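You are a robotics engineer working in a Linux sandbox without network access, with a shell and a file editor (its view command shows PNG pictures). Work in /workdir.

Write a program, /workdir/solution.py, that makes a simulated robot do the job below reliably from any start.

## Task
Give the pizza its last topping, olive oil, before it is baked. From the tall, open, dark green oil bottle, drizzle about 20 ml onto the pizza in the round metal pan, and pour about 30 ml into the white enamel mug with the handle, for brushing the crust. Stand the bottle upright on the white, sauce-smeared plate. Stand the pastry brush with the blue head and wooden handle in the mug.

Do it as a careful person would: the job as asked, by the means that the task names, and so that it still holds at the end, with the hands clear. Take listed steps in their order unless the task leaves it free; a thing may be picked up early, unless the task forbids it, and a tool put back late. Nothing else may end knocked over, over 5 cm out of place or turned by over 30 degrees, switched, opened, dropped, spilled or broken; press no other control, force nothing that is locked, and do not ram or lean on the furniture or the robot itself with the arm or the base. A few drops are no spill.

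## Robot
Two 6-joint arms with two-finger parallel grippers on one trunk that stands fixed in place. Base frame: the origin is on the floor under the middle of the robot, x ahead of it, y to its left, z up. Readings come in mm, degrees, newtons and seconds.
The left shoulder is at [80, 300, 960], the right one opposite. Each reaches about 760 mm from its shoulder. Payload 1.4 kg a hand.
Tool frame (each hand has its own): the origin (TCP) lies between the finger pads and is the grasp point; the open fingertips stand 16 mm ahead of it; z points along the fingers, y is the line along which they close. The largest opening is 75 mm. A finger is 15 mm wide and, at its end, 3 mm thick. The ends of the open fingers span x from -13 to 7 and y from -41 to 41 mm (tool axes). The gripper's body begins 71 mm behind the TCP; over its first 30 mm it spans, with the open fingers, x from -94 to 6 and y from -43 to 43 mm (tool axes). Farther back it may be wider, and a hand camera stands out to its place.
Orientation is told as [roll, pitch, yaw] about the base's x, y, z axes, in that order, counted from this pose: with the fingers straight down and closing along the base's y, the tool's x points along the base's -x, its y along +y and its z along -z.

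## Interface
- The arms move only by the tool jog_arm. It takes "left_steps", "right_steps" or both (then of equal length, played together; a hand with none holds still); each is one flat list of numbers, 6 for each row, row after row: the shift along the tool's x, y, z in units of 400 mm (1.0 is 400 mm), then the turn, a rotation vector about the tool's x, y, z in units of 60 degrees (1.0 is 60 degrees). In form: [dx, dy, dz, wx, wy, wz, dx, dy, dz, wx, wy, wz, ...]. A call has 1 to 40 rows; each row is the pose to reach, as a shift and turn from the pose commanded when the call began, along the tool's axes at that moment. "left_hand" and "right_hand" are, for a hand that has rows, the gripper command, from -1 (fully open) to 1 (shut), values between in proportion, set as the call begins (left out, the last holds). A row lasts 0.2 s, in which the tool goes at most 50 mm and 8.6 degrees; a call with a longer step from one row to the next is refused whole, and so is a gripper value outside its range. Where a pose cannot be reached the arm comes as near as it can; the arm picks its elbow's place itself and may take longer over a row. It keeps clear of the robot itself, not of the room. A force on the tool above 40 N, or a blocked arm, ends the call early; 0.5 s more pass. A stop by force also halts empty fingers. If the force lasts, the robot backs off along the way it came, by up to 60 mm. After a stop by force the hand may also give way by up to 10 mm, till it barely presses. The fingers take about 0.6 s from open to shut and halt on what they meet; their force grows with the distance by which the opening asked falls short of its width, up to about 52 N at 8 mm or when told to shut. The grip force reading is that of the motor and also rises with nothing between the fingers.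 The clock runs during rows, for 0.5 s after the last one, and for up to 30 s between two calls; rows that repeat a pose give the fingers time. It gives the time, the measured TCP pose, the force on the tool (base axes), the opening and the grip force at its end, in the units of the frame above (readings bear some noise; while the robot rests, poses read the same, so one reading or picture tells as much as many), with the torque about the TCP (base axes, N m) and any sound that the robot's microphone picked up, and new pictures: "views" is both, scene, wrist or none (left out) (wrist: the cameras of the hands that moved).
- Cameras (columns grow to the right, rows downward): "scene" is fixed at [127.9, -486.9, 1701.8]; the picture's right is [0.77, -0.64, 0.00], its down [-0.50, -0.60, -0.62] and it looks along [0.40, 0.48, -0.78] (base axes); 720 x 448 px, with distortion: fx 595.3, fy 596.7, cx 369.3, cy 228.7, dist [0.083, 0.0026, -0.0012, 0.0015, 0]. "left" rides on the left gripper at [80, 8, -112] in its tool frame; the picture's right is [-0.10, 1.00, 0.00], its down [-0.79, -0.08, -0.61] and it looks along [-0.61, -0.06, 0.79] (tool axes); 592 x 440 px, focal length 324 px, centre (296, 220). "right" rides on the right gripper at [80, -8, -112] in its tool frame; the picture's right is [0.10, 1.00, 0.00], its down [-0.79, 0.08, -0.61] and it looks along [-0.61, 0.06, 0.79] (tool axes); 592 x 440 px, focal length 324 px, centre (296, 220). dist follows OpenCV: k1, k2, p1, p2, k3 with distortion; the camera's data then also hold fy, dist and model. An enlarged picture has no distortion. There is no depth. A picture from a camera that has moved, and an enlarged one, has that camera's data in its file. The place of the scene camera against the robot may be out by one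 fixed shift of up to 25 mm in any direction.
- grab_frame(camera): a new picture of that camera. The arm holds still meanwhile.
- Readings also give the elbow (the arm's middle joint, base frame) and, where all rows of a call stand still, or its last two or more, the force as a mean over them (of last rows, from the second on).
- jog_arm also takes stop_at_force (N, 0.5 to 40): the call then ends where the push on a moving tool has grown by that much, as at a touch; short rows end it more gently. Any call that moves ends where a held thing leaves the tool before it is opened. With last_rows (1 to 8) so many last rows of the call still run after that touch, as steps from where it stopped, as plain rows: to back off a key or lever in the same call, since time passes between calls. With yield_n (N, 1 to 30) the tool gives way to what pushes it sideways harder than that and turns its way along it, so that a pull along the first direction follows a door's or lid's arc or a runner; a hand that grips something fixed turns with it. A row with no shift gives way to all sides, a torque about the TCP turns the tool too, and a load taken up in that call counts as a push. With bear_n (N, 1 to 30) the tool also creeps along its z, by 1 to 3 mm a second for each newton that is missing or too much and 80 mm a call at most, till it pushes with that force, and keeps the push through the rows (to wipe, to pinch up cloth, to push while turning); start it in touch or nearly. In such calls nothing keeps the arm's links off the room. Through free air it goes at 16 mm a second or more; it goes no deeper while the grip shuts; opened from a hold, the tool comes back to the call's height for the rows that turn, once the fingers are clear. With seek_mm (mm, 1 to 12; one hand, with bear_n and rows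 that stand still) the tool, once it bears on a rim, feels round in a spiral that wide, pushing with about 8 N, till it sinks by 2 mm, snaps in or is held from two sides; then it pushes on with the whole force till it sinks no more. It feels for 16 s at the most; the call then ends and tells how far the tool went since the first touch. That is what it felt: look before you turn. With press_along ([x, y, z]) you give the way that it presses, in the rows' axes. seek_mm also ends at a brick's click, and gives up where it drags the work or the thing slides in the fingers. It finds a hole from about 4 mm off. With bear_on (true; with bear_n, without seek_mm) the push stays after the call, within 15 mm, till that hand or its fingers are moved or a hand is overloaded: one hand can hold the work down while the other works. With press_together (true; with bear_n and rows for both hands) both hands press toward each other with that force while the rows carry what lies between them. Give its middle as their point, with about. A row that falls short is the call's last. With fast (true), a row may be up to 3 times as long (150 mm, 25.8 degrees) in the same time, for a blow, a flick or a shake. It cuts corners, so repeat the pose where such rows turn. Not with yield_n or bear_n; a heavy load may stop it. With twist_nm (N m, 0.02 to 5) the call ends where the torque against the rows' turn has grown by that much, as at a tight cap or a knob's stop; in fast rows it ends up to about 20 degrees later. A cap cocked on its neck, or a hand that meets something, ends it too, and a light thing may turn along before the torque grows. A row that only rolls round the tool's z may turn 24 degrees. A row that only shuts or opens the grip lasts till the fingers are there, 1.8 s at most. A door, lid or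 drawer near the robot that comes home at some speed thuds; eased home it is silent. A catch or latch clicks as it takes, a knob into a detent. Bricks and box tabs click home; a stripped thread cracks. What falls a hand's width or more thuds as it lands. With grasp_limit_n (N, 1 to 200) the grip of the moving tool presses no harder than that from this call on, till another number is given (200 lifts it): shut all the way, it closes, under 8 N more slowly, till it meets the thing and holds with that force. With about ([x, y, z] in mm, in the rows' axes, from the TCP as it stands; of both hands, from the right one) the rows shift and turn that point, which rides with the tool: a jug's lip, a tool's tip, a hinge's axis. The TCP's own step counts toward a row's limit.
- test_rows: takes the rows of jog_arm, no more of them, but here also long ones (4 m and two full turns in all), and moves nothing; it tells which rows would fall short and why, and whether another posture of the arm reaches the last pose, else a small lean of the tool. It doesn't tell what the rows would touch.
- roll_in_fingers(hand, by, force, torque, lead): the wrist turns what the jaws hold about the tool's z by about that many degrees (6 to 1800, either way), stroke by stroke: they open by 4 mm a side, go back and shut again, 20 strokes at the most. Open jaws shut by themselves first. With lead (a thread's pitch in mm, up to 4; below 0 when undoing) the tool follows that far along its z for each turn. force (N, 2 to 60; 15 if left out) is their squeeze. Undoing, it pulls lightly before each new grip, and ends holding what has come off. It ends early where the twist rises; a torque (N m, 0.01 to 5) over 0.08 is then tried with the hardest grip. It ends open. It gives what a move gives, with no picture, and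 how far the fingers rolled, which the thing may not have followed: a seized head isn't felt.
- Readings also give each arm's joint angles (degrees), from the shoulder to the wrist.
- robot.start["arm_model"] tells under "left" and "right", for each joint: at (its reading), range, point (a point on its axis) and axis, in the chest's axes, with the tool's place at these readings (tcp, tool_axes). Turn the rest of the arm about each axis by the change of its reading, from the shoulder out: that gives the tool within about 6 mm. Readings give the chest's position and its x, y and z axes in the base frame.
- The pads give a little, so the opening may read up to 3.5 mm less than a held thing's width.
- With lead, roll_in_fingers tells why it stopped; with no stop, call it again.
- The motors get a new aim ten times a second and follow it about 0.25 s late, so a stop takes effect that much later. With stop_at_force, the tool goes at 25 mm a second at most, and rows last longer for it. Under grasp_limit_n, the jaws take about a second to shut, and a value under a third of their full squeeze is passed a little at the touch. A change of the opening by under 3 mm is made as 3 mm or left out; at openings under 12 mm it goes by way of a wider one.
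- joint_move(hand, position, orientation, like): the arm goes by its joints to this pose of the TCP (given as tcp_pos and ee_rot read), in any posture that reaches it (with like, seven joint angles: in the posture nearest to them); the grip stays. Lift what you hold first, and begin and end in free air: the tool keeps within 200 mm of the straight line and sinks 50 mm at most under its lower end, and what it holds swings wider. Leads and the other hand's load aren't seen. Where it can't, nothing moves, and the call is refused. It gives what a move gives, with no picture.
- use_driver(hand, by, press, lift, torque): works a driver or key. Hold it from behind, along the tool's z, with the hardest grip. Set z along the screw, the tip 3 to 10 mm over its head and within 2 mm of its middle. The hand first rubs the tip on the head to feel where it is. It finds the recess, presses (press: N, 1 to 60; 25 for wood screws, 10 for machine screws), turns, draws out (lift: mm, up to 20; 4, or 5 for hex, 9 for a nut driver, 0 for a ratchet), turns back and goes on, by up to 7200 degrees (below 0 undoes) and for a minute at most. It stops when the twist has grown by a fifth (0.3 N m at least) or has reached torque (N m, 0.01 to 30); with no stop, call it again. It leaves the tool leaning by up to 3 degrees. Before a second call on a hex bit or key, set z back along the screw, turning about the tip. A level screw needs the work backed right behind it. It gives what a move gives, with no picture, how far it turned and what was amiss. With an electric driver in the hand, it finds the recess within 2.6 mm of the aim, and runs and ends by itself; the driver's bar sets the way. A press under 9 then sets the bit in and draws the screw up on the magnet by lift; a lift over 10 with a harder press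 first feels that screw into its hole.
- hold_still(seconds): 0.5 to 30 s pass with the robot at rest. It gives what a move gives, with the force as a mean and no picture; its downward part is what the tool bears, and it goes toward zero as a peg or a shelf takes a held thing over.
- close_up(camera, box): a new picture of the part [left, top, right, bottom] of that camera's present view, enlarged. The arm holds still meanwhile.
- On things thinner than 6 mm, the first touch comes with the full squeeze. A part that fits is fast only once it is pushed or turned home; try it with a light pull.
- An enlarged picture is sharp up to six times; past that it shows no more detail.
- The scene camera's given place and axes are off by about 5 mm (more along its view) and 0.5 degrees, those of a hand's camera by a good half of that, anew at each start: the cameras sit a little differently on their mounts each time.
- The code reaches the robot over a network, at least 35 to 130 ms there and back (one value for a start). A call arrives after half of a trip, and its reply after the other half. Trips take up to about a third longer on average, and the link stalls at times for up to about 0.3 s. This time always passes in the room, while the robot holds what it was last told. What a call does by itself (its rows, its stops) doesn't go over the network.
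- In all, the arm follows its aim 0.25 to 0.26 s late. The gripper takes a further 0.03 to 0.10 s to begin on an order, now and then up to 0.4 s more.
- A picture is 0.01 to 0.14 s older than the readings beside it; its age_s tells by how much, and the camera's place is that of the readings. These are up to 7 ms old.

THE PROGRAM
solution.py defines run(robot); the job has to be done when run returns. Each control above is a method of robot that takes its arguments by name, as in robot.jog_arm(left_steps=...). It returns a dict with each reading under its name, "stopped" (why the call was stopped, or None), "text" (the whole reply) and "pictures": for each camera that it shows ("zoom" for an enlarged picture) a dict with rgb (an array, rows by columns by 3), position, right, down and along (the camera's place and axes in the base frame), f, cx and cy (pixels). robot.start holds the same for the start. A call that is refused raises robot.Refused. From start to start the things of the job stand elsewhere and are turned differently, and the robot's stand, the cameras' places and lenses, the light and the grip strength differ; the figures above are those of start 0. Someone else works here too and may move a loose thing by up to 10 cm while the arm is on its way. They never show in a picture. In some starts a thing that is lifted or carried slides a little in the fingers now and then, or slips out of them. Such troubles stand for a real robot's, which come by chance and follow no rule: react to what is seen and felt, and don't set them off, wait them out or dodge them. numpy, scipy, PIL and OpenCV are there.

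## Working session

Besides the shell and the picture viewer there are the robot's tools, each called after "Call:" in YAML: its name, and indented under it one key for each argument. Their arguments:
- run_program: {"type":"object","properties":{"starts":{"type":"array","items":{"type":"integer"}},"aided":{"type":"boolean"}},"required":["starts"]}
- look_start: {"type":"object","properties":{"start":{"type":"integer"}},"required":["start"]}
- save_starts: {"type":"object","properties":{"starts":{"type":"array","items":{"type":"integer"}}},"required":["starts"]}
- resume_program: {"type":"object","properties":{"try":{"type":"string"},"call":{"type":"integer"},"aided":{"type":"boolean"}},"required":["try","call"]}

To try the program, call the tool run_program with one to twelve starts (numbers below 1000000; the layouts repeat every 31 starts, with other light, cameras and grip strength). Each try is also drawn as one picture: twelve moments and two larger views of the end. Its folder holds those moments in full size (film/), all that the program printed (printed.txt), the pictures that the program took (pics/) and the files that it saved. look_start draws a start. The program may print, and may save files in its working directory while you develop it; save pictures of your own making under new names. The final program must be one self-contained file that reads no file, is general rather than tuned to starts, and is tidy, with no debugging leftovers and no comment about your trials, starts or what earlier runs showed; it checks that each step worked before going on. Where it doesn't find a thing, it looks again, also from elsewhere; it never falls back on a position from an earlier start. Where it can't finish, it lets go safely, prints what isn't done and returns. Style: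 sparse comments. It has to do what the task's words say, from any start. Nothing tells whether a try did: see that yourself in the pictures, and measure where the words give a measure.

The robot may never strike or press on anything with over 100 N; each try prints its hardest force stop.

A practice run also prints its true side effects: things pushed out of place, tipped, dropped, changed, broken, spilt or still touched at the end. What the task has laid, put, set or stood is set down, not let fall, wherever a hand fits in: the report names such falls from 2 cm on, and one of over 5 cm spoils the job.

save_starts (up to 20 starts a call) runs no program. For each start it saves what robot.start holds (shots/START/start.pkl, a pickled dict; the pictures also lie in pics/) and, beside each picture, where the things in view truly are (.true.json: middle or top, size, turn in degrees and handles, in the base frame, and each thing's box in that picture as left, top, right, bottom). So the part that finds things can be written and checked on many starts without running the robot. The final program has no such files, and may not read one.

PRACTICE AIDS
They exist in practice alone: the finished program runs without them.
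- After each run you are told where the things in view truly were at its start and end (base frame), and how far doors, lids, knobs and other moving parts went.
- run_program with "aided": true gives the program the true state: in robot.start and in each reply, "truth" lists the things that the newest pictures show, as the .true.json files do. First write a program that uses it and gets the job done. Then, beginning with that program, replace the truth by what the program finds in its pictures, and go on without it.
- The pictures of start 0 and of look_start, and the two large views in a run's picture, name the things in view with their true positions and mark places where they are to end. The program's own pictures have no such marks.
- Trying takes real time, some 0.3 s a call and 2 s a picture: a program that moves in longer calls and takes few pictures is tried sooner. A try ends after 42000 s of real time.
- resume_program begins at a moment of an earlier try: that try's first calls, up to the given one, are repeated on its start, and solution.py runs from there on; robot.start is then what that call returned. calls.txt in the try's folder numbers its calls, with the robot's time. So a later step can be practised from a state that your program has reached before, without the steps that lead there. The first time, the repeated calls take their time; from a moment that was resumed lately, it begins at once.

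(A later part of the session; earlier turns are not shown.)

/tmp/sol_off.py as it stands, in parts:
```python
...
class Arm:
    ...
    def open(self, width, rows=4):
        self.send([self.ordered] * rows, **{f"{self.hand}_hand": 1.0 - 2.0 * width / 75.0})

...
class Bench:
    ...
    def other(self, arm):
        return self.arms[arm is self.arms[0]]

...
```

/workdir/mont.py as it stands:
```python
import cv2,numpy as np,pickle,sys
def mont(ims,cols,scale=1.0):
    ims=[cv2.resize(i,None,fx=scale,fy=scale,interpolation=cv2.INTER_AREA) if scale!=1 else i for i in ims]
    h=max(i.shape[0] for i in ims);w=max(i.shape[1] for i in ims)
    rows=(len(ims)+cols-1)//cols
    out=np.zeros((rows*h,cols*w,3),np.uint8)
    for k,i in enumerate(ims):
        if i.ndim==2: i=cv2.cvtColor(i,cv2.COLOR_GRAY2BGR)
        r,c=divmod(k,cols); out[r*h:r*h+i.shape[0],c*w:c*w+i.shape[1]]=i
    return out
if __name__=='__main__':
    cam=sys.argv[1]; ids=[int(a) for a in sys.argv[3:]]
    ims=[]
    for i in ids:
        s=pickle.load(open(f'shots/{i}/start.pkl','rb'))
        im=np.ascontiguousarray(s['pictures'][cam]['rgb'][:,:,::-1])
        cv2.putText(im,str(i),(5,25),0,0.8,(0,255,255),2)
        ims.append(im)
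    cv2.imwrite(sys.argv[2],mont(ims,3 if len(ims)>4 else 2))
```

```bash
cd /workdir; cat src/carry.py
```

```text
# For what is carried: its spheres, its weight and the height of its centre; the fingers' opening beside it; its outline.
LOADS = {"bottle": (BOTTLE_BALLS, 8.9, 108.0), "brush": (BRUSH_BALLS, 0.0, 0.0)}
OPENINGS = {"bottle": 75.0, "brush": BRUSH_GAP}
OUTLINES = {"bottle": np.vstack([ring(np.zeros(3), 16.0 * k, 6 * k + 1) for k in range(4)]),
            "brush": np.array([[u, v, 0.0] for u in range(-110, 111, 10) for v in range(-24, 25, 12)])}


class Carrier(Bench):
    """Takes, carries and sets down one thing at a time."""

    def __init__(self, robot):
        super().__init__(robot)
        self.holder, self.load, self.missing = None, None, None
        # The load's pose in the tool, where it came from, the steps to its grip, and its true frame in the one used for these.
        self.inside, self.home, self.steps, self.frame = None, None, None, None

    @staticmethod
    def touch_down(arm, T):
        """Sink from this pose till the fingertips stand on the table, and again once they are nearly shut."""
        poses = (shifted(-depth * UP) @ T for depth in np.arange(8.0, 45.0, 6.0))
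        arm.sink(poses)
        arm.open(26.0)
        arm.sink(poses)

    def pick(self, arm, name, steps, widths, face=np.eye(4)):
        """Go in through the steps and shut the fingers; True if they hold the thing."""
        if not self.reach(arm, name, steps, OPENINGS[name]):
            return False
        if name == "brush":
            self.touch_down(arm, self.at[name] @ steps[-1])
        arm.open(0.0, rows=6)
        if not widths[0] < arm.gap < widths[1]:
            arm.open(OPENINGS[name])
            self.withdraw(arm, steps_at(self.at[name], steps))
            self.locate(name)
            return False
        self.holder, self.load, self.home, self.frame = arm, name, self.at.pop(name) @ face, inv(face)
        self.steps = steps_at(self.frame, steps)
        self.inside, arm.width = inv(self.steps[-1]), arm.gap
        arm.hold(self.inside, *LOADS[name])
        return True

    def lift(self, by):
        arm = self.holder
        arm.aim = arm.joints()
        arm.glide(shifted(by * UP) @ arm.pose_at(arm.aim), speed=0.25, ease=6)
        if self.load == "bottle":
            arm.weigh()

    def set_down(self, out):
        """Lower the load by feel to the last of these tool poses, hand its weight over, let go and leave along them."""
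        arm, T, weight = self.holder, out[-1], self.holder.weight
        arm.settle()
        start = arm.pose_at(arm.aim)
        aside, height = (start - T)[:3, 3] * [1, 1, 0], start[2, 3] - T[2, 3]
        touched = arm.sink(shifted(aside * np.interp(z, [CARRY, max(height, CARRY + 1.0)], [0.0, 1.0]) + z * UP) @ T
                           for z in np.arange(height - 8.0, min(height, 0.0) - 50.0, -8.0))
        if touched:
            arm.weight = 0.0
            arm.glide(shifted(-arm.miss()[2] * UP) @ arm.pose_at(arm.aim), speed=0.2, ease=8)
        if not touched or arm.miss()[2] > 12.0:
            arm.weight = weight
            arm.glide(start, speed=0.4, ease=6)
            raise Failure(f"found nothing under the {self.load}")
        self.release(arm.tool(), (T @ self.inside)[2, 3])
        arm.relax()
        arm.follow([arm.aim], rest=1)
        arm.open(OPENINGS[self.load], rows=5)
        self.withdraw(arm, out)

    def release(self, T, height):
        """Count the load as standing free at this height under the tool pose."""
        now = T @ self.inside @ shifted(inv(self.inside)[2, 3] * UP) @ self.frame
        self.at[self.load] = standing([*now[:2, 3], height, heading_of(now[:, 0])])
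        self.holder.unload()
        self.holder = None

    def let_down(self):
        """Set the load down right under where it hangs."""
        T = self.holder.pose_at(self.holder.aim)
        T = shifted((self.home - T @ self.inside)[2, 3] * UP) @ T
        self.set_down(steps_at(T @ inv(self.steps[-1]), self.steps))

    def free_places(self, name, start, moves):
        """(cost, pose) of places for a thing, by the clutter under its outline where it did not lie at the start."""
        outline, posts = OUTLINES[name], self.posts(name)[:, :3]
        if name == "bottle":
            posts = np.vstack([posts, np.c_[apply(self.at["brush"], BRUSH_BALLS[:, :3])[:, :2], BRUSH_BALLS[:, 3]]])
        for dx, dy, turn in moves:
            goal = shifted([dx, dy, 0.0]) @ start @ standing([0, 0, 0, turn])
            points = apply(goal, outline)
            new = np.linalg.norm(points[:, None] - apply(start, outline), axis=2).min(1) > 8.0
            room = np.linalg.norm(points[:, None, :2] - posts[:, :2], axis=2) - posts[:, 2]
            if (room.min(1) > np.where(new, 0.0, -14.0)).all():
                yield 1.5 * (self.clutter(points) * new).mean() + math.hypot(dx, dy) / 500.0 + abs(turn) / 600.0, goal

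    def shift(self, name, moves, grips, widths, benefit):
        """Move a thing that lies badly for its use to a better place; False if there is none."""
        start, options = self.at[name], []
        places = list(self.free_places(name, start, moves))
        for arm in self.arms:
            space = self.low_space(arm, name, OPENINGS[name] if name == "brush" else None)
            usable = [(cost, steps) for cost, steps in grips if ease(space, steps_at(start, steps)) > 0.0]
            for cost, goal in places if usable else ():
                carry = functools.cache(functools.partial(lambda *what: choose(carry_options(*what)), space, start, goal, usable))
                rate = lambda enough, carry=carry, goal=goal: min(worth(carry()), benefit(goal)) if worth(carry()) > enough else -1.0
                options.append((cost, rate, (arm, carry, goal)))
        best = choose(options)
        if best:
            arm, carry, goal = best[1]
            if self.pick(arm, name, carry()[1], widths):
                self.lift(CARRY)
                arm.glide(shifted(CARRY * UP) @ goal @ self.steps[-1], speed=0.3)
                self.set_down(steps_at(goal, self.steps))
        return bool(best)

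    def put_back(self):
        """Leave the load where it was taken, or near there if something has come in the way."""
        arm = self.holder
        for name in list(self.at):
            if np.linalg.norm((self.at[name] - self.home)[:2, 3]) < (335.0 if name == "pan" else 240.0):
                self.locate(name)
        space = self.low_space(arm, None, OPENINGS[self.load] if self.load == "brush" else None)
        moves = itertools.product(range(-90, 91, 30), range(-120, 121, 30), range(-40, 41, 20))
        options = [(cost, *landing(space, stand, self.inside, self.steps))
                   for cost, stand in self.free_places(self.load, self.home, moves)]
        best = choose(options)
        if not best and self.load == "bottle":
            best = choose(plate_options(space, self.at["plate"][:3, 3], self.inside))
        if not best:
            raise Failure(f"no free place for the {self.load}")
        down, out = best[1]
        self.travel(self.other(arm), REST)
        self.travel(arm, arm.solve(down[0])[0])
        arm.glide(down[1], speed=0.4)
        self.set_down(out)

    def hover(self, name, plan):
        """Bring the load to the first of the tool poses that plan() chooses, with the other camera on the vessel.

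        Gives the vessel's pose for which the choice was made, and the choice."""
        arm = self.holder
        for _ in range(4):
            planned, best = self.at[name], plan()
            if not best:
                raise Failure(f"the {name} is out of reach")
            poses = best[1][0]
            sides = [heading_of(poses[0][:, 1]) + turn for turn in (0.0, 180.0)]
            goals = [arm.solve(T)[0] for T in poses]
            if not any(self.meet(arm, goals, self.sight(name), *view) for view in (
                    (*SIGHTS[name][1:], (sides, 40.0)), ((45.0, 14.0), (480.0, 90.0), None))):
                raise Failure(f"no view of the {name}")
            if self.still_there(name, [self.other(arm)], planned):
                return planned, best[1]
            if self.lost:
                self.locate(name)
        raise Failure(f"the {name} does not stay in its place")

    def back_off(self, arm):
        """Leave the things on the table: upward with a load, else back along the fingers."""
        T, (back, up) = arm.pose_at(arm.aim), (0.0, 100.0) if arm is self.holder else (80.0, 25.0)
        if arm.spheres(arm.aim)[:, 2].min() < self.table + 200.0 or self.space(arm).room(arm.aim) < 0.0:
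            paths = (arm.line(T, shifted(part * up * UP) @ T @ shifted(-part * back * UP)) for part in (1.0, 0.6, 0.3))
            arm.follow(next(filter(None, paths), [arm.aim]), speed=0.4)

    def rest(self):
        for arm in sorted(self.arms, key=lambda arm: -arm.told[2, 3]):
            self.travel(arm, REST)

    def recover(self):
        """After a mishap: empty the hands safely, rest the arms and find again what was lost."""
        self.mishaps += 1
        if self.table is None:
            return
        if self.holder:
            arm, self.missing = self.holder, self.load
            if arm.gap < EMPTY:
                self.release(arm.tool(), self.home[2, 3])
                arm.follow([arm.aim], ease=4)
            else:
                if arm.gap < arm.width - 10.0 and self.load == "bottle":
                    self.inside = self.inside @ shifted((GRIP_HEIGHT - NECK_HEIGHT) * UP)
                    arm.hold(self.inside, *LOADS["bottle"])
                arm.width = arm.gap
                T, taken = arm.tool(), self.home @ self.steps[-1]
                if (T @ self.inside)[2, 3] < self.table + 40.0 or np.linalg.norm((T - taken)[:2, 3]) + 2.0 * angle(T, taken) < 40.0:
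                    self.let_down()
                else:
                    self.back_off(arm)
                    self.put_back()
        for arm in self.arms:
            arm.open(min(75.0, arm.gap + BRUSH_GAP))
            self.back_off(arm)
            arm.open(75.0)
        self.rest()
        if self.missing:
            self.locate(self.missing)
            self.missing = None
```

```bash
cd /workdir; cat src/job.py
```

```text
DOSES = {"pan": 20.0, "mug": 30.0}
# The strokes on the pizza: how far short of its middle, and how far aside.
LINES = np.array([[-45.0, 0.0], [25.0, -45.0], [25.0, 45.0], [50.0, 0.0], [-20.0, -45.0], [-20.0, 45.0]])
OIL_WEIGHT, LEVELS = 0.009, np.arange(70.0, 215.0, 0.2)


def extra_tilt(amount):
    """Degrees past the onset at which one stroke gives this many millilitres."""
    return 1.6 + (max(amount, 0.8) / 3.1) ** (1 / 2.3)


class Job(Carrier):
    def __init__(self, robot):
        super().__init__(robot)
        # The bottle's pose in the tool as last seen, its label's print, and the headings and heights from which to gauge.
        self.seen, self.print, self.angles = None, None, [(96.0, 165.0), (108.0, 150.0), (118.0, 185.0), (130.0, 135.0)]
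        # Millilitres in the bottle at first and at the last gauging; the stroke that is not gauged yet; the tilt's error.
        self.full, self.volume, self.unbooked, self.bias = None, None, None, 0.0
        self.strokes, self.tips, self.doubts = {name: [] for name in DOSES}, {}, 0

    def later_worth(self, arm, grip):
        """How well both pours and the landing go with this grip."""
        space = self.low_space(arm, "bottle")
        with holding(arm, inv(grip), *LOADS["bottle"]):
            value = worth(choose(plate_options(space, self.at["plate"][:3, 3], inv(grip)))) + 0.15
            for name in DOSES:
                if value > -0.5:
                    value = min(value, worth(choose(tipping_options(space, name, self.at[name][:3, 3], inv(grip), 84.0))) + 0.45)
        return value

    def take_bottle(self):
        for attempt in range(7):
            grips = [(arm, side_grip(pitch)) for arm in self.arms for pitch in (12.0, 16.0, 20.0, 23.0)]
            grips = [(arm, grip, value) for arm, grip in grips for value in [self.later_worth(arm, grip)] if value > -0.5]
            if not grips:
                raise Failure("no arm reaches the pizza, the mug and the plate with the bottle")

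            def best_grasp(B):
                found = [(choose(grasp_options(self.low_space(arm, "bottle"), B, grip)), arm, value) for arm, grip, value in grips]
                return max(((min(worth(way), value) + 0.1 * (worth(way) + value), arm, way) for way, arm, value in found),
                           key=lambda option: option[0])

            value, arm, way = best_grasp(self.at["bottle"])
            moves = itertools.product(range(-60, 121, 30), range(-120, 121, 30), (0.0, -22.0, 22.0, -45.0, 45.0))
            if worth(way) < 0.15 and attempt < 4 and self.shift(
                    "bottle", moves, list(neck_grips()), (20.0, 34.0), lambda B: best_grasp(B)[0] - max(0.0, value)):
                continue
            if way is None:
                break
            if self.pick(arm, "bottle", way[1][0], (55.0, 67.0), way[1][1]):
                self.print = None
                self.lift(100.0)
                return self.check_hold()
        raise Failure("could not take the bottle")

    def check_hold(self):
        """See that the bottle has come up with the fingers; what stays in doubt after two new grips is left to the gauging."""
        B = self.holder.tool() @ self.inside
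        views = [self.picture(eye, apply(B, 100.0 * UP), of_load=True) for eye in self.arms]
        found, score = fit_held(bottle_score, views, B, self.frame, 75, True)
        self.doubts = 0 if score > 0.3 else self.doubts + 1
        if 0 < self.doubts < 3 or score > 0.3 and (B - found)[2, 3] > 18.0:
            raise Failure("the bottle has slid in the fingers")

    def gauge(self):
        """Show the bottle to the other camera: notes how it sits in the hand, and gives the oil in it."""
        arm, eye, s = self.holder, self.other(self.holder), SIDE[self.holder.hand]
        B = standing([480.0, 0.0, self.table + 110.0, 65.0 * s])
        readings = []
        for turn, height in self.angles * 2:
            q, target = arm.solve(B @ inv(self.inside))[0], apply(B, height * UP)
            if self.meet(arm, [q], target, (25.0, 3.0), (275.0, 25.0), ([turn * s], 6.0)):
                arm.follow([q], rest=3)
                views = [self.picture(eye, target, zoom, True) for zoom in (1.0, 2.0)[bool(self.print):]]
                if self.print:
                    found, score = fit_held(self.print.score, views, arm.tool() @ self.seen, self.frame, 45, False)
                else:
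                    found, score = fit_held(bottle_score, views, arm.tool() @ self.inside, self.frame, 45, True)
                level = score > (0.45 if self.print else 0.29) and oil_level(views[-1], found @ self.frame, LEVELS)
                if level:
                    volume = volume_under(UP, level)
                    if any(abs(volume - earlier) < 6.0 for earlier in readings) or self.volume and -9.0 < self.volume - volume < 40.0:
                        self.refit(inv(arm.tool()) @ found)
                        self.print = self.print or Print(views[-1], found @ self.frame)
                        return volume
                    readings.append(volume)
            self.angles.append(self.angles.pop(0))
        raise Failure("cannot see the oil's level")

    def refit(self, seen):
        """Follow a slide of the bottle between the fingers."""
        middle, turn = GRIP_HEIGHT * UP, rotvec(self.inside[:3, :3].T @ seen[:3, :3])[1]
        self.seen, slide = seen, (apply(inv(self.inside) @ seen, middle) - middle) * [1, 0, 1]
        if np.linalg.norm(slide) > 2.0 or abs(turn) > 0.6:
            self.inside = self.inside @ pose(ry(turn), middle + slide) @ shifted(-middle)
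            self.holder.hold(self.inside, BOTTLE_BALLS, self.holder.weight, LOADS["bottle"][2])

    def has_slid(self):
        grip = inv(self.inside)
        return np.linalg.norm((grip - self.steps[-1])[:3, 3]) > 24.0 or angle(grip, self.steps[-1]) > 7.0

    def measure(self):
        """Gauge the bottle, and book what the last stroke took from it."""
        volume = self.gauge()
        if self.unbooked:
            (name, extra), amount = self.unbooked, self.volume - volume
            self.strokes[name].append(amount)
            short = extra - extra_tilt(amount) - self.bias
            self.bias += (0.45 if short > 0.0 else 0.8) * short - 0.05
            self.holder.weight -= OIL_WEIGHT * amount
        self.full, self.volume, self.unbooked = self.full or volume, volume, None

    def stroke(self, name, extra):
        """Tip the bottle this far past the onset for a second, unless the vessel has moved by then."""
        arm, volume = self.holder, self.full - sum(map(sum, self.strokes.values()))
        line = LINES[len(self.strokes[name]) % len(LINES)] * (name == "pan")

        def plan():
            best = choose(tipping_options(self.low_space(arm), name, self.at[name][:3, 3], self.inside,
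                                          onset_tilt(volume, 90.0), *line, self.tips.get(name)))
            return best and (best[0], ([best[1].at(*stage) @ inv(self.inside) for stage in best[1].stages()], best[1]))

        planned, (_, tip) = self.hover(name, plan)
        self.tips[name] = tip
        by, tilt = self.at[name] @ inv(planned), onset_tilt(volume, tip.spin) + extra
        joints = lambda tilt, across: arm.solve(by @ tip.at(tilt, across) @ inv(self.inside))[0]
        tilt_of = lambda T: math.degrees(math.acos(min(1.0, T[2] @ self.inside[:, 2])))
        first, last, roll = joints(tilt, -1.0), joints(tilt, 1.0), np.eye(6)[5]
        roll /= tilt_of(arm.pose_at(first + roll)) - tilt_of(arm.pose_at(first))
        tilts, across = np.linspace(0.0, tilt - 20.0, 14), -1.0
        try:
            arm.follow([joints(t, across) for t in tilts] + [first - 9.0 * roll], speed=0.6, ease=5, rest=2)
            if self.still_there(name, [self.other(arm)], planned):
                late = tilt_of(arm.pose_at(arm.aim)) - tilt_of(arm.tool())
                time = np.arange(0.2, 3.7, 0.2)
                turns = np.interp(time, [0.0, 0.8, 1.4, 2.4, 3.2], [-9.0, late - 2.5, late, late, -9.0])
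                self.unbooked, across = (name, extra), 1.0
                arm.play(first + np.outer(turns, roll) + np.outer(time / time[-1], last - first), rest=6)
        finally:
            back = tilts[tilts <= tilt_of(arm.tool())][::-1]
            arm.follow([joints(t, across * t / tilts[-1] if across > 0.0 else across) for t in back], speed=0.6)

    def dose(self, name):
        """Pour in strokes, gauging the bottle after each, till the amount is there."""
        for _ in range(20):
            if self.holder is None:
                self.take_bottle()
            if self.unbooked or not self.print:
                self.measure()
            wanted = DOSES[name] - sum(self.strokes[name])
            if wanted < 0.09 * DOSES[name]:
                return print(f"{name}: {sum(self.strokes[name]):.1f} ml of oil")
            if self.has_slid():
                self.put_back()
                self.bias -= 0.25
            else:
                share = 0.45 if self.strokes[name] else 0.33
                self.stroke(name, extra_tilt(max(2.0, share * wanted)) + self.bias)
        raise Failure("the oil does not run")

    def put_bottle(self):
        if self.holder is None:
            self.take_bottle()
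        arm, eye = self.holder, self.other(self.holder)
        for _ in range(4):
            planned, (down, out) = self.hover(
                "plate", lambda: choose(plate_options(self.low_space(arm), self.at["plate"][:3, 3], self.inside)))
            arm.glide(down[1], speed=0.4)
            if self.still_there("plate", [eye], planned):
                break
            arm.glide(down[0], speed=0.4)
        else:
            raise Failure("the plate does not stay in its place")
        self.set_down(steps_at(self.at["plate"] @ inv(planned), out))
        self.travel(arm, REST)
        self.locate("bottle")
        if np.linalg.norm((self.at["bottle"] - self.at["plate"])[:2, 3]) > 50.0:
            raise Failure("the bottle is not on the plate")

    def take_brush(self):
        for attempt in range(7):
            options = []
            for arm in self.arms:
                spaces = self.low_space(arm, None, BRUSH_GAP), self.low_space(arm)
                for cost, steps in brush_grips((-58.0, -25.0), (0.0, -15.0, 15.0, -30.0, -42.0), (0.0, -10.0, 10.0)):
                    into = functools.cache(functools.partial(
                        lambda *what: worth(choose(mug_options(*what))), spaces[1], self.at["mug"][:3, 3], inv(steps[-1])))
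                    options.append((cost, spaces[0], into, (arm, steps)))

            def best_grasp(K):
                def rate(space, into, steps, enough):
                    value = ease(space, steps_at(K, steps), enough)
                    return min(value, into()) if value > 0.0 else value
                return choose((cost, functools.partial(rate, space, into, way[1]), way) for cost, space, into, way in options)

            way = best_grasp(self.at["brush"])
            moves = itertools.product(range(-180, 61, 30), range(-90, 91, 30), range(-90, 91, 30))
            grips = list(brush_grips((15.0, -15.0, 32.0, -60.0), range(-56, 57, 8), range(-24, 25, 8)))
            if worth(way) < 0.05 and attempt < 5 and self.shift(
                    "brush", moves, grips, (8.0, 24.0), lambda K: worth(best_grasp(K)) - max(0.0, worth(way))):
                continue
            if way is None:
                if self.low == LOW[-1]:
                    break
                self.low = LOW[-1]
            elif self.pick(way[1][0], "brush", way[1][1], (8.0, 24.0)):
                return self.withdraw(self.holder, steps_at(self.home, self.steps))
        raise Failure("could not take the brush")

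    def put_brush(self):
        self.take_brush()
        arm, eye = self.holder, self.other(self.holder)

        def plan():
            with holding(arm, self.inside, NOTHING, 0.0):
                return choose(mug_options(self.low_space(arm), self.at["mug"][:3, 3], self.inside))

        for _ in range(4):
            planned, (poses, _) = self.hover("mug", plan)
            arm.settle()
            expected = arm.tool() @ self.inside
            found = fit_held_brush(self.picture(eye, self.sight("mug"), of_load=True), self.table, expected, inv(self.inside))
            if found is None:
                raise Failure("cannot see the brush in the hand")
            if np.linalg.norm(apply(found, BRUSH_TIP) - apply(expected, BRUSH_TIP)) < 12.0:
                break
            self.inside = inv(arm.tool()) @ found
            arm.hold(self.inside, *LOADS["brush"])
        poses = steps_at(self.at["mug"] @ inv(planned), poses)
        arm.glide(poses[1], speed=0.4)
        arm.settle()
        arm.glide(poses[2], speed=0.3)
        arm.settle(2.5, 2)
        self.at["brush"], self.missing, self.holder = standing([*self.at["mug"][:2, 3], self.home[2, 3], 0.0]), "brush", None
        arm.unload()
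        arm.open(50.0, rows=6)
        arm.glide(poses[3], speed=0.4)
        arm.open(75.0)
        self.travel(arm, REST)
        for n in range(4):
            target = self.sight("mug") + 30.0 * UP
            if n == 0 or self.watch(eye, target, (35.0, 10.0), (400.0, 50.0), ([n * 120.0], 40.0)):
                if brush_in_mug(self.picture(eye, target), self.at["mug"][:3, 3]):
                    self.missing = None
                    return
        raise Failure("the brush is not in the mug")


def run(robot):
    job = Job(robot)
    todo = [("find the things", job.survey), ("drizzle oil onto the pizza", lambda: job.dose("pan")),
            ("pour oil into the mug", lambda: job.dose("mug")), ("stand the bottle on the plate", job.put_bottle),
            ("stand the brush in the mug", job.put_brush)]
    for attempt in range(14):
        try:
            if attempt:
                job.recover()
            while todo and attempt < 11:
                todo[0][1]()
                del todo[0]
            if job.table is not None:
                job.rest()
            break
        except (Failure, robot.Refused) as trouble:
            print("Trouble:", trouble)
    print("Not done: " + "; ".join(step for step, _ in todo) if todo else "Done.")
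```

```bash
cd /workdir; cat src/dbg.py src/x9.py src/x8.py; cat gv.py t76.py t75.py; cat mk.sh ed.py
```

```text
import pickle, time as _time
np.set_printoptions(precision=1, suppress=True, linewidth=170)
REC = {'views': [], 'notes': []}
LOGF = open('log.txt', 'w')
def log(*a):
    print(*a, file=LOGF); LOGF.flush()
def note(tag, **k):
    REC['notes'].append((tag, len(REC['views']), k))
_look = Arm.look
def _traced(self, *a, **k):
    import sys
    v = _look(self, *a, **k)
    v.n = len(REC['views']); f = sys._getframe(1); names = []
    while f and len(names) < 4:
        names.append(f.f_code.co_name); f = f.f_back
    REC['views'].append(dict(hand=v.arm.hand, q=v.q, told=v.told, T=v.T, f=v.f, centre=v.centre, by=names, clock=self.clock, truth=REC.get('truth'), sig=v.rgb[::97, ::89].copy()))
    return v
Arm.look = _traced
_calibrate = calibrate
def calibrate(arms, views, *a):
    r = _calibrate(arms, views, *a)
    for v in views: REC['views'][v.n]['T'] = v.T
    return r
class Spy:
    def __init__(s, robot): s.r = robot; s.start = robot.start; s.Refused = robot.Refused; s.n = 0; REC['truth0'] = REC['truth'] = robot.start.get('truth'); REC['calls'] = []
    def __getattr__(s, n):
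        f = getattr(s.r, n)
        def g(**k):
            r = f(**k); s.n += 1
            if r.get('truth'): REC['truth'] = r['truth']
            REC['calls'].append((n, k, {a: b for a, b in r.items() if a != 'pictures'}))
            return r
        return g
def dump(arms):
    out = dict(REC); out.pop('arm', 0)
    out['error'] = {a.hand: a.error for a in arms}; out['mount'] = {a.hand: a.mount for a in arms}
    pickle.dump(out, open('rec.pkl', 'wb'))

EXPERIMENT = False


def traced(cls, name, show=lambda a, r: r):
    f = getattr(cls, name) if isinstance(cls, type) else globals()[name]
    def g(*a, **k):
        t = _time.process_time()
        try:
            r = f(*a, **k)
        except Failure as e:
            log(name, 'RAISED', e); raise
        log(name, show(a, r), 'n%d' % len(REC['views']), 'c%d' % len(REC['calls']), 'cpu%.1f' % (_time.process_time() - t)); return r
    if isinstance(cls, type): setattr(cls, name, g)
    else: globals()[name] = g
pz = lambda T: None if T is None else np.r_[T[:3, 3], heading_of(T[:, 0])]
J = lambda: REC['arm']
def true(name):
    return [(t['centre'], t['yaw'], t['tilt']) for t in REC.get('truth') or () if name in t['name']]
traced(None, 'fit_bottle', lambda a, r: (pz(r[0]), round(r[1], 2)))
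traced(None, 'find_brush', lambda a, r: (pz(r[0]), round(r[1], 2)))
traced(None, 'fit_held', lambda a, r: (note('gauge', B=a[2], labels=a[3], C=r[0]) or '', apply(inv(a[2]) @ r[0], GRIP_HEIGHT * UP) - GRIP_HEIGHT * UP, rotvec((inv(a[2]) @ r[0])[:3, :3]), round(r[1], 2)))
traced(None, 'fit_held_brush', lambda a, r: (note('brush', K=a[2], grip=a[3], F=r) or '', r is not None and (apply(r, BRUSH_TIP) - apply(a[2], BRUSH_TIP), rotvec((inv(a[2]) @ r)[:3, :3]), '%.2f %.2f' % (brush_score(a[0], a[1], a[2], 0), brush_score(a[0], a[1], r, 0))), pz(a[2]), true('brush')))
traced(None, 'brush_in_mug', lambda a, r: (r, '%.2f' % max(brush_score(a[0], a[1][2], mug_way(a[1], h, l)[-1], a[1][2] + 85) for h in range(0, 360, 5) for l in (30, 34, 38, 42))))
traced(None, 'oil_level')
traced(Bench, 'recognise', lambda a, r: (a[1], pz(r)))
traced(Bench, 'survey', lambda a, r: (a[0].table, {n: pz(T) for n, T in a[0].at.items()}))
traced(Bench, 'watch', lambda a, r: (a[1].hand, r, a[1].aim))
traced(Carrier, 'pick', lambda a, r: (a[1].hand, a[2], r, a[1].gap))
traced(Carrier, 'shift', lambda a, r: (a[1], r))
traced(Carrier, 'set_down', lambda a, r: (a[0].load, pz(a[0].at[a[0].load]), true(a[0].load)))
traced(Job, 'check_hold', lambda a, r: (r, pz(a[0].holder.tool() @ a[0].inside), true('bottle')))
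traced(Arm, 'sink', lambda a, r: (r, a[0].clock, a[0].tool()[:3, 3], a[0].miss()))
traced(Carrier, 'let_down'); traced(Carrier, 'put_back'); traced(Carrier, 'recover')
traced(Arm, 'settle', lambda a, r: (a[0].hand, a[0].clock, a[0].tool()[:3, 3], a[0].miss()))
traced(Arm, 'glide', lambda a, r: (a[0].hand, a[0].clock, a[0].tool()[:3, 3], a[0].miss()))
traced(Arm, 'open', lambda a, r: (a[0].hand, a[0].clock, a[0].gap, a[0].miss()))
traced(Arm, 'weigh', lambda a, r: a[0].weight)
traced(Job, 'measure', lambda a, r: ('V %.1f' % a[0].volume, {n: np.array(s) for n, s in a[0].strokes.items()}, 'bias %.2f' % a[0].bias, inv(a[0].inside)[:3, 3], a[0].holder.clock))
_play = Arm.play
def _spied(self, rows, ease=2, rest=0):
    if rest != 6:
        return _play(self, rows, ease, rest)
    import sys
    v = sys._getframe(1).f_locals; job = v['self']; tip = v['tip']
    row = dict(name=v['name'], extra=v['extra'], late=v['late'], tilt=v['tilt'], volume=v['volume'], spin=tip.spin, spot=tip.spot, heading=tip.heading, off=self.aim - self.joints(), miss=self.miss(), q=self.aim,
               inside=job.inside, seen=job.seen, grip=job.steps[-1], roll=v['roll'][5], lip=apply(self.tool() @ job.inside, TALL * UP), foot=job.at[v['name']][:3, 3], truth=true('bottle'), bias=job.bias, hand=self.hand)
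    if EXPERIMENT:
        first, last, roll, late = v['first'], v['last'], v['roll'], v['late']; row['pre'] = []; at = -9.0
        for to, n in ((late - 3.4, 5), (late - 2.3, 2)):
            _play(self, first + np.outer(np.linspace(at, to, n + 1)[1:], roll), 2, 1); at = to
            w = self.look(); e = job.other(self).look(apply(self.tool() @ job.inside, 255 * UP), 2.5)
            row['pre'].append(dict(own=w.n, eye=e.n, to=to, tool=self.tool(), tilt=v['tilt_of'](self.tool())))
        time = np.arange(0.2, 2.9, 0.2); turns = np.interp(time, [0.0, 0.6, 1.6, 2.4], [at, late, late, -9.0])
        _play(self, first + np.outer(turns, roll) + np.outer(time / time[-1], last - first), 2, 6)
    else:
        _play(self, rows, ease, rest)
    row['after'] = v['tilt_of'](self.pose_at(self.aim)) - v['tilt_of'](self.tool()); row['off_after'] = self.aim - self.joints()
    note('stroke', **row); log('STROKE', row['name'], 'extra %.2f late %.2f after %.2f skew %.0f' % (row['extra'], row['late'], row['after'], 90 - abs(tip.spin)), tip.spot - row['foot'], row['miss'], self.clock)
Arm.play = _spied
_init = Job.__init__
def _caught(self, robot):
    REC['arm'] = self; _init(self, robot)
Job.__init__ = _caught
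_run = run
def run(robot):
    robot = Spy(robot)
    try:
        _run(robot)
    finally:
        dump(J().arms)
from off import *
GA=pickle.load(open('/workdir/v/gauges.pkl','rb')); _A=arms_of()
def view(g):
    T=g['T']; v=S.View(_A[0],dict(rgb=np.ascontiguousarray(cv2.imread(g['file'])[:,:,::-1]),f=g['f'],cx=g['centre'][0]+.5,cy=g['centre'][1]+.5,right=T[:3,0],down=T[:3,1],along=T[:3,2],position=T[:3,3])); v.T=T; return v
def crop(v,g,im,z=None,w=125,h=105,s=1.5):
    x,y=v.project(S.apply(g['C'],[0,0,z or g['level'] or 150])).astype(int)
    im=cv2.copyMakeBorder(im,300,300,300,300,0)[y+300-h:y+300+h,x+300-w:x+300+w][::-1,::-1]
    return cv2.resize(im,None,fx=s,fy=s,interpolation=cv2.INTER_CUBIC)
from gv import *
seen=set(); ims=[]
for g in GA[::-1]:
    if g['run'][4:] in seen or not g['level']: continue
    seen.add(g['run'][4:]); v=view(g); im=bgr(v)
    if abs(g['labels'][0,0])>.5: continue
    for s in (1,-1):
        P=[[x,s*(31+t),z] for z,lo,hi,th in ((16,-9,3,3),(0,-16,7,7),(-71,-75,7,24)) for x in (lo,hi) for t in (0,th)]
        cv2.polylines(im,[cv2.convexHull(v.project(S.apply(g['tool'],P)).astype(np.int32))],True,(0,0,255),1)
    ims.append(label(crop(v,g,im,w=150,h=120,s=1.25),'%s %.0f'%(g['run'][9:],g['level'])))
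print(len(seen),len(ims)); show(ims[:16],4)
from off import *
out=[]
for d in sorted(glob.glob('runs/01[5-9]_*')+glob.glob('runs/0[2-9]*')):
    if not os.path.exists(d+'/rec.pkl'): continue
    rec=pickle.load(open(d+'/rec.pkl','rb')); G={n:k for t,n,k in rec['notes'] if t=='gauge'}
    sc={}; lv={}; pick=0; grip={}
    for l in open(d+'/log.txt'):
        if l.startswith('pick') and 'bottle' in l and 'True' in l: pick+=1
        if l.startswith('fit_held '): n=int(l.split()[-3][1:]); sc[n]=float(l.replace('np.float64(','').replace('np.float32(','').split(',')[-1].split(')')[0]); grip[n]=pick
        if l.startswith('oil_level'): lv[int(l.split()[2][1:])]=None if 'None' in l else float(l.split()[1])
    rec,A,V=load(d,lambda k,e:k+1 in lv)
    for v in V:
        if v:
            n=v.n+1; k=G[n]; other=[a for a in A if a is not v.arm][0]
            r=[c[2] for c in rec['calls'] if c[2].get('clock',1e9)<=v.clock+.01 and other.hand+'_tcp_pos' in c[2]][-1]; other.take(r)
            out.append(dict(run=d[5:],n=n,file=v.file,T=v.T,f=v.f,centre=v.centre,C=k['C'],labels=k['labels'],tool=other.tool(),hand=other.hand,score=sc[n],level=lv[n],grip=grip[n]))
pickle.dump(out,open('/workdir/v/gauges.pkl','wb')); print(len(out))
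#!/bin/bash
cd /workdir/src; cat "$@" > ../solution.py; python -c "import ast;ast.parse(open('/workdir/solution.py').read())"; wc -l ../solution.py
def sub(f,*pairs):
    f='/workdir/src/'+f+'.py'; s=open(f).read()
    for a,b in pairs:
        assert s.count(a)==1,(f,a,s.count(a))
        s=s.replace(a,b)
    open(f,'w').write(s)
def cut(f,a,b,new):
    f='/workdir/src/'+f+'.py'; s=open(f).read(); i=s.index(a); j=s.index(b,i) if b else len(s)
    open(f,'w').write(s[:i]+new+s[j:])
```

```bash
cd /workdir; cat off.py; nproc; free -g | head -2
```

```text
"""Offline access to recorded tries."""
import sys,glob,pickle,json,os,types,time
import numpy as np,cv2
from mont import mont
np.set_printoptions(precision=1,suppress=True,linewidth=170)
def build(*names):
    m=types.ModuleType('sol'); src=''.join(open(f'/workdir/src/{n}.py').read() for n in names if os.path.exists(f'/workdir/src/{n}.py'))
    open('/tmp/sol_off.py','w').write(src); exec(compile(src,'/tmp/sol_off.py','exec'),m.__dict__); return m
S=build('kin','arm','calib','plan','find','moves','oil','bench','carry','job')
def truth(i):
    th={}
    for c in ('left','right','scene'):
        for t in json.load(open(f'/workdir/shots/{i%31}/pics/000_{c}.true.json'))['things']: th[t['name']]=t
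    return th
class FakeRobot:
    def __init__(s,i=0): s.start=pickle.load(open(f'/workdir/shots/{i}/start.pkl','rb'))
    class Refused(Exception): pass
def arms_of(rec=None,i=0):
    r=FakeRobot(i); A=[S.Arm(r,h) for h in S.SIDE]
    if rec:
        for a in A: a.error=rec['error'][a.hand].copy(); a.mount=rec['mount'][a.hand]
    return A
def load(d,sel=None):
    if not os.path.isdir(d): d=sorted(glob.glob(f'/workdir/runs/*_start{d}'))[-1]
    rec=pickle.load(open(d+'/rec.pkl','rb')); A=arms_of(rec)
    fs=[f for f in sorted(glob.glob(d+'/pics/*.png')) if not os.path.basename(f).startswith('000_') and 'scene' not in os.path.basename(f)]
    assert len(fs)>=len(rec['views']),(len(fs),len(rec['views']))
    V=[]
    for k,(e,f) in enumerate(zip(rec['views'],fs)):
        if sel and not sel(k,e): V.append(None); continue
        rgb=np.ascontiguousarray(cv2.imread(f)[:,:,::-1]); assert (rgb[::97,::89]==e['sig']).all(),f
        a=A[e['hand']=='right']; T=e['told']; a.read=e['q']
        v=S.View(a,dict(rgb=rgb,f=e['f'],cx=e['centre'][0]+.5,cy=e['centre'][1]+.5,right=T[:3,0],down=T[:3,1],along=T[:3,2],position=T[:3,3]))
        v.T=e['T']; v.file=f; v.by=e['by']; v.n=k; v.clock=e['clock']; v.truth=e['truth']; V.append(v)
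    rec['dir']=d; rec['start']=int(d.split('start')[-1])
    return rec,A,V
def bgr(v): return np.ascontiguousarray(v.rgb[:,:,::-1])
def dots(im,uv,col=(0,0,255),s=1,r=1):
    for u in np.reshape(uv,(-1,2)):
        if np.isfinite(u).all() and abs(u).max()<5e3: cv2.circle(im,(int(round(((u[0]+.5)*s-.5)*8)),int(round(((u[1]+.5)*s-.5)*8))),int(r*8),col,-1,cv2.LINE_AA,3)
    return im
def label(im,t): cv2.putText(im,str(t),(5,18),0,0.55,(0,255,255),1); return im
def show(ims,cols=3,scale=1,name='a'): cv2.imwrite(f'/workdir/v/{name}.png',mont(ims,cols,scale))
def mugc(t):
    a=np.radians(t['yaw']); return np.array(t['centre'][:2])-16*np.array([np.cos(a),np.sin(a)])
def plot(x,ys,title='',lo=-.3,hi=1,size=(480,170),cols=((0,0,0),(255,0,0),(0,160,0),(0,0,255),(200,0,200))):
    im=np.full((size[1],size[0],3),255,np.uint8); X=lambda x_:(np.asarray(x_)-x[0])/(x[-1]-x[0])*size[0]; Y=lambda y:(hi-np.asarray(y))/(hi-lo)*size[1]
    cv2.line(im,(0,int(Y(0))),(size[0],int(Y(0))),(200,200,200))
    for y,c in list(zip(ys,cols))[::-1]: cv2.polylines(im,[(np.c_[X(x),Y(y)]*8).astype(np.int32)],False,c,1,cv2.LINE_AA,3)
    cv2.rectangle(im,(0,0),(size[0]-1,size[1]-1),(90,90,90)); cv2.putText(im,title,(5,14),0,.45,(0,0,160),1); return im
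2
               total        used        free      shared  buff/cache   available
Mem:               3           0           3           0           0           3
```

```bash
cd /workdir; python - <<'E'
s=open('t75.py').read()
s=s.replace("r=[c[2] for c in rec['calls'] if c[2].get('clock',1e9)<=v.clock+.01 and other.hand+'_tcp_pos' in c[2]][-1]","at=[i for i,c in enumerate(rec['calls']) if c[0] in ('grab_frame','close_up')][v.n]; r=[c[2] for c in rec['calls'][:at] if other.hand+'_tcp_pos' in c[2]][-1]")
open('t75.py','w').write(s)
E
time python t75.py; python t76.py
```

```text
303
26 13
real	0m5.564s
user	0m5.233s
sys	0m0.379s
```

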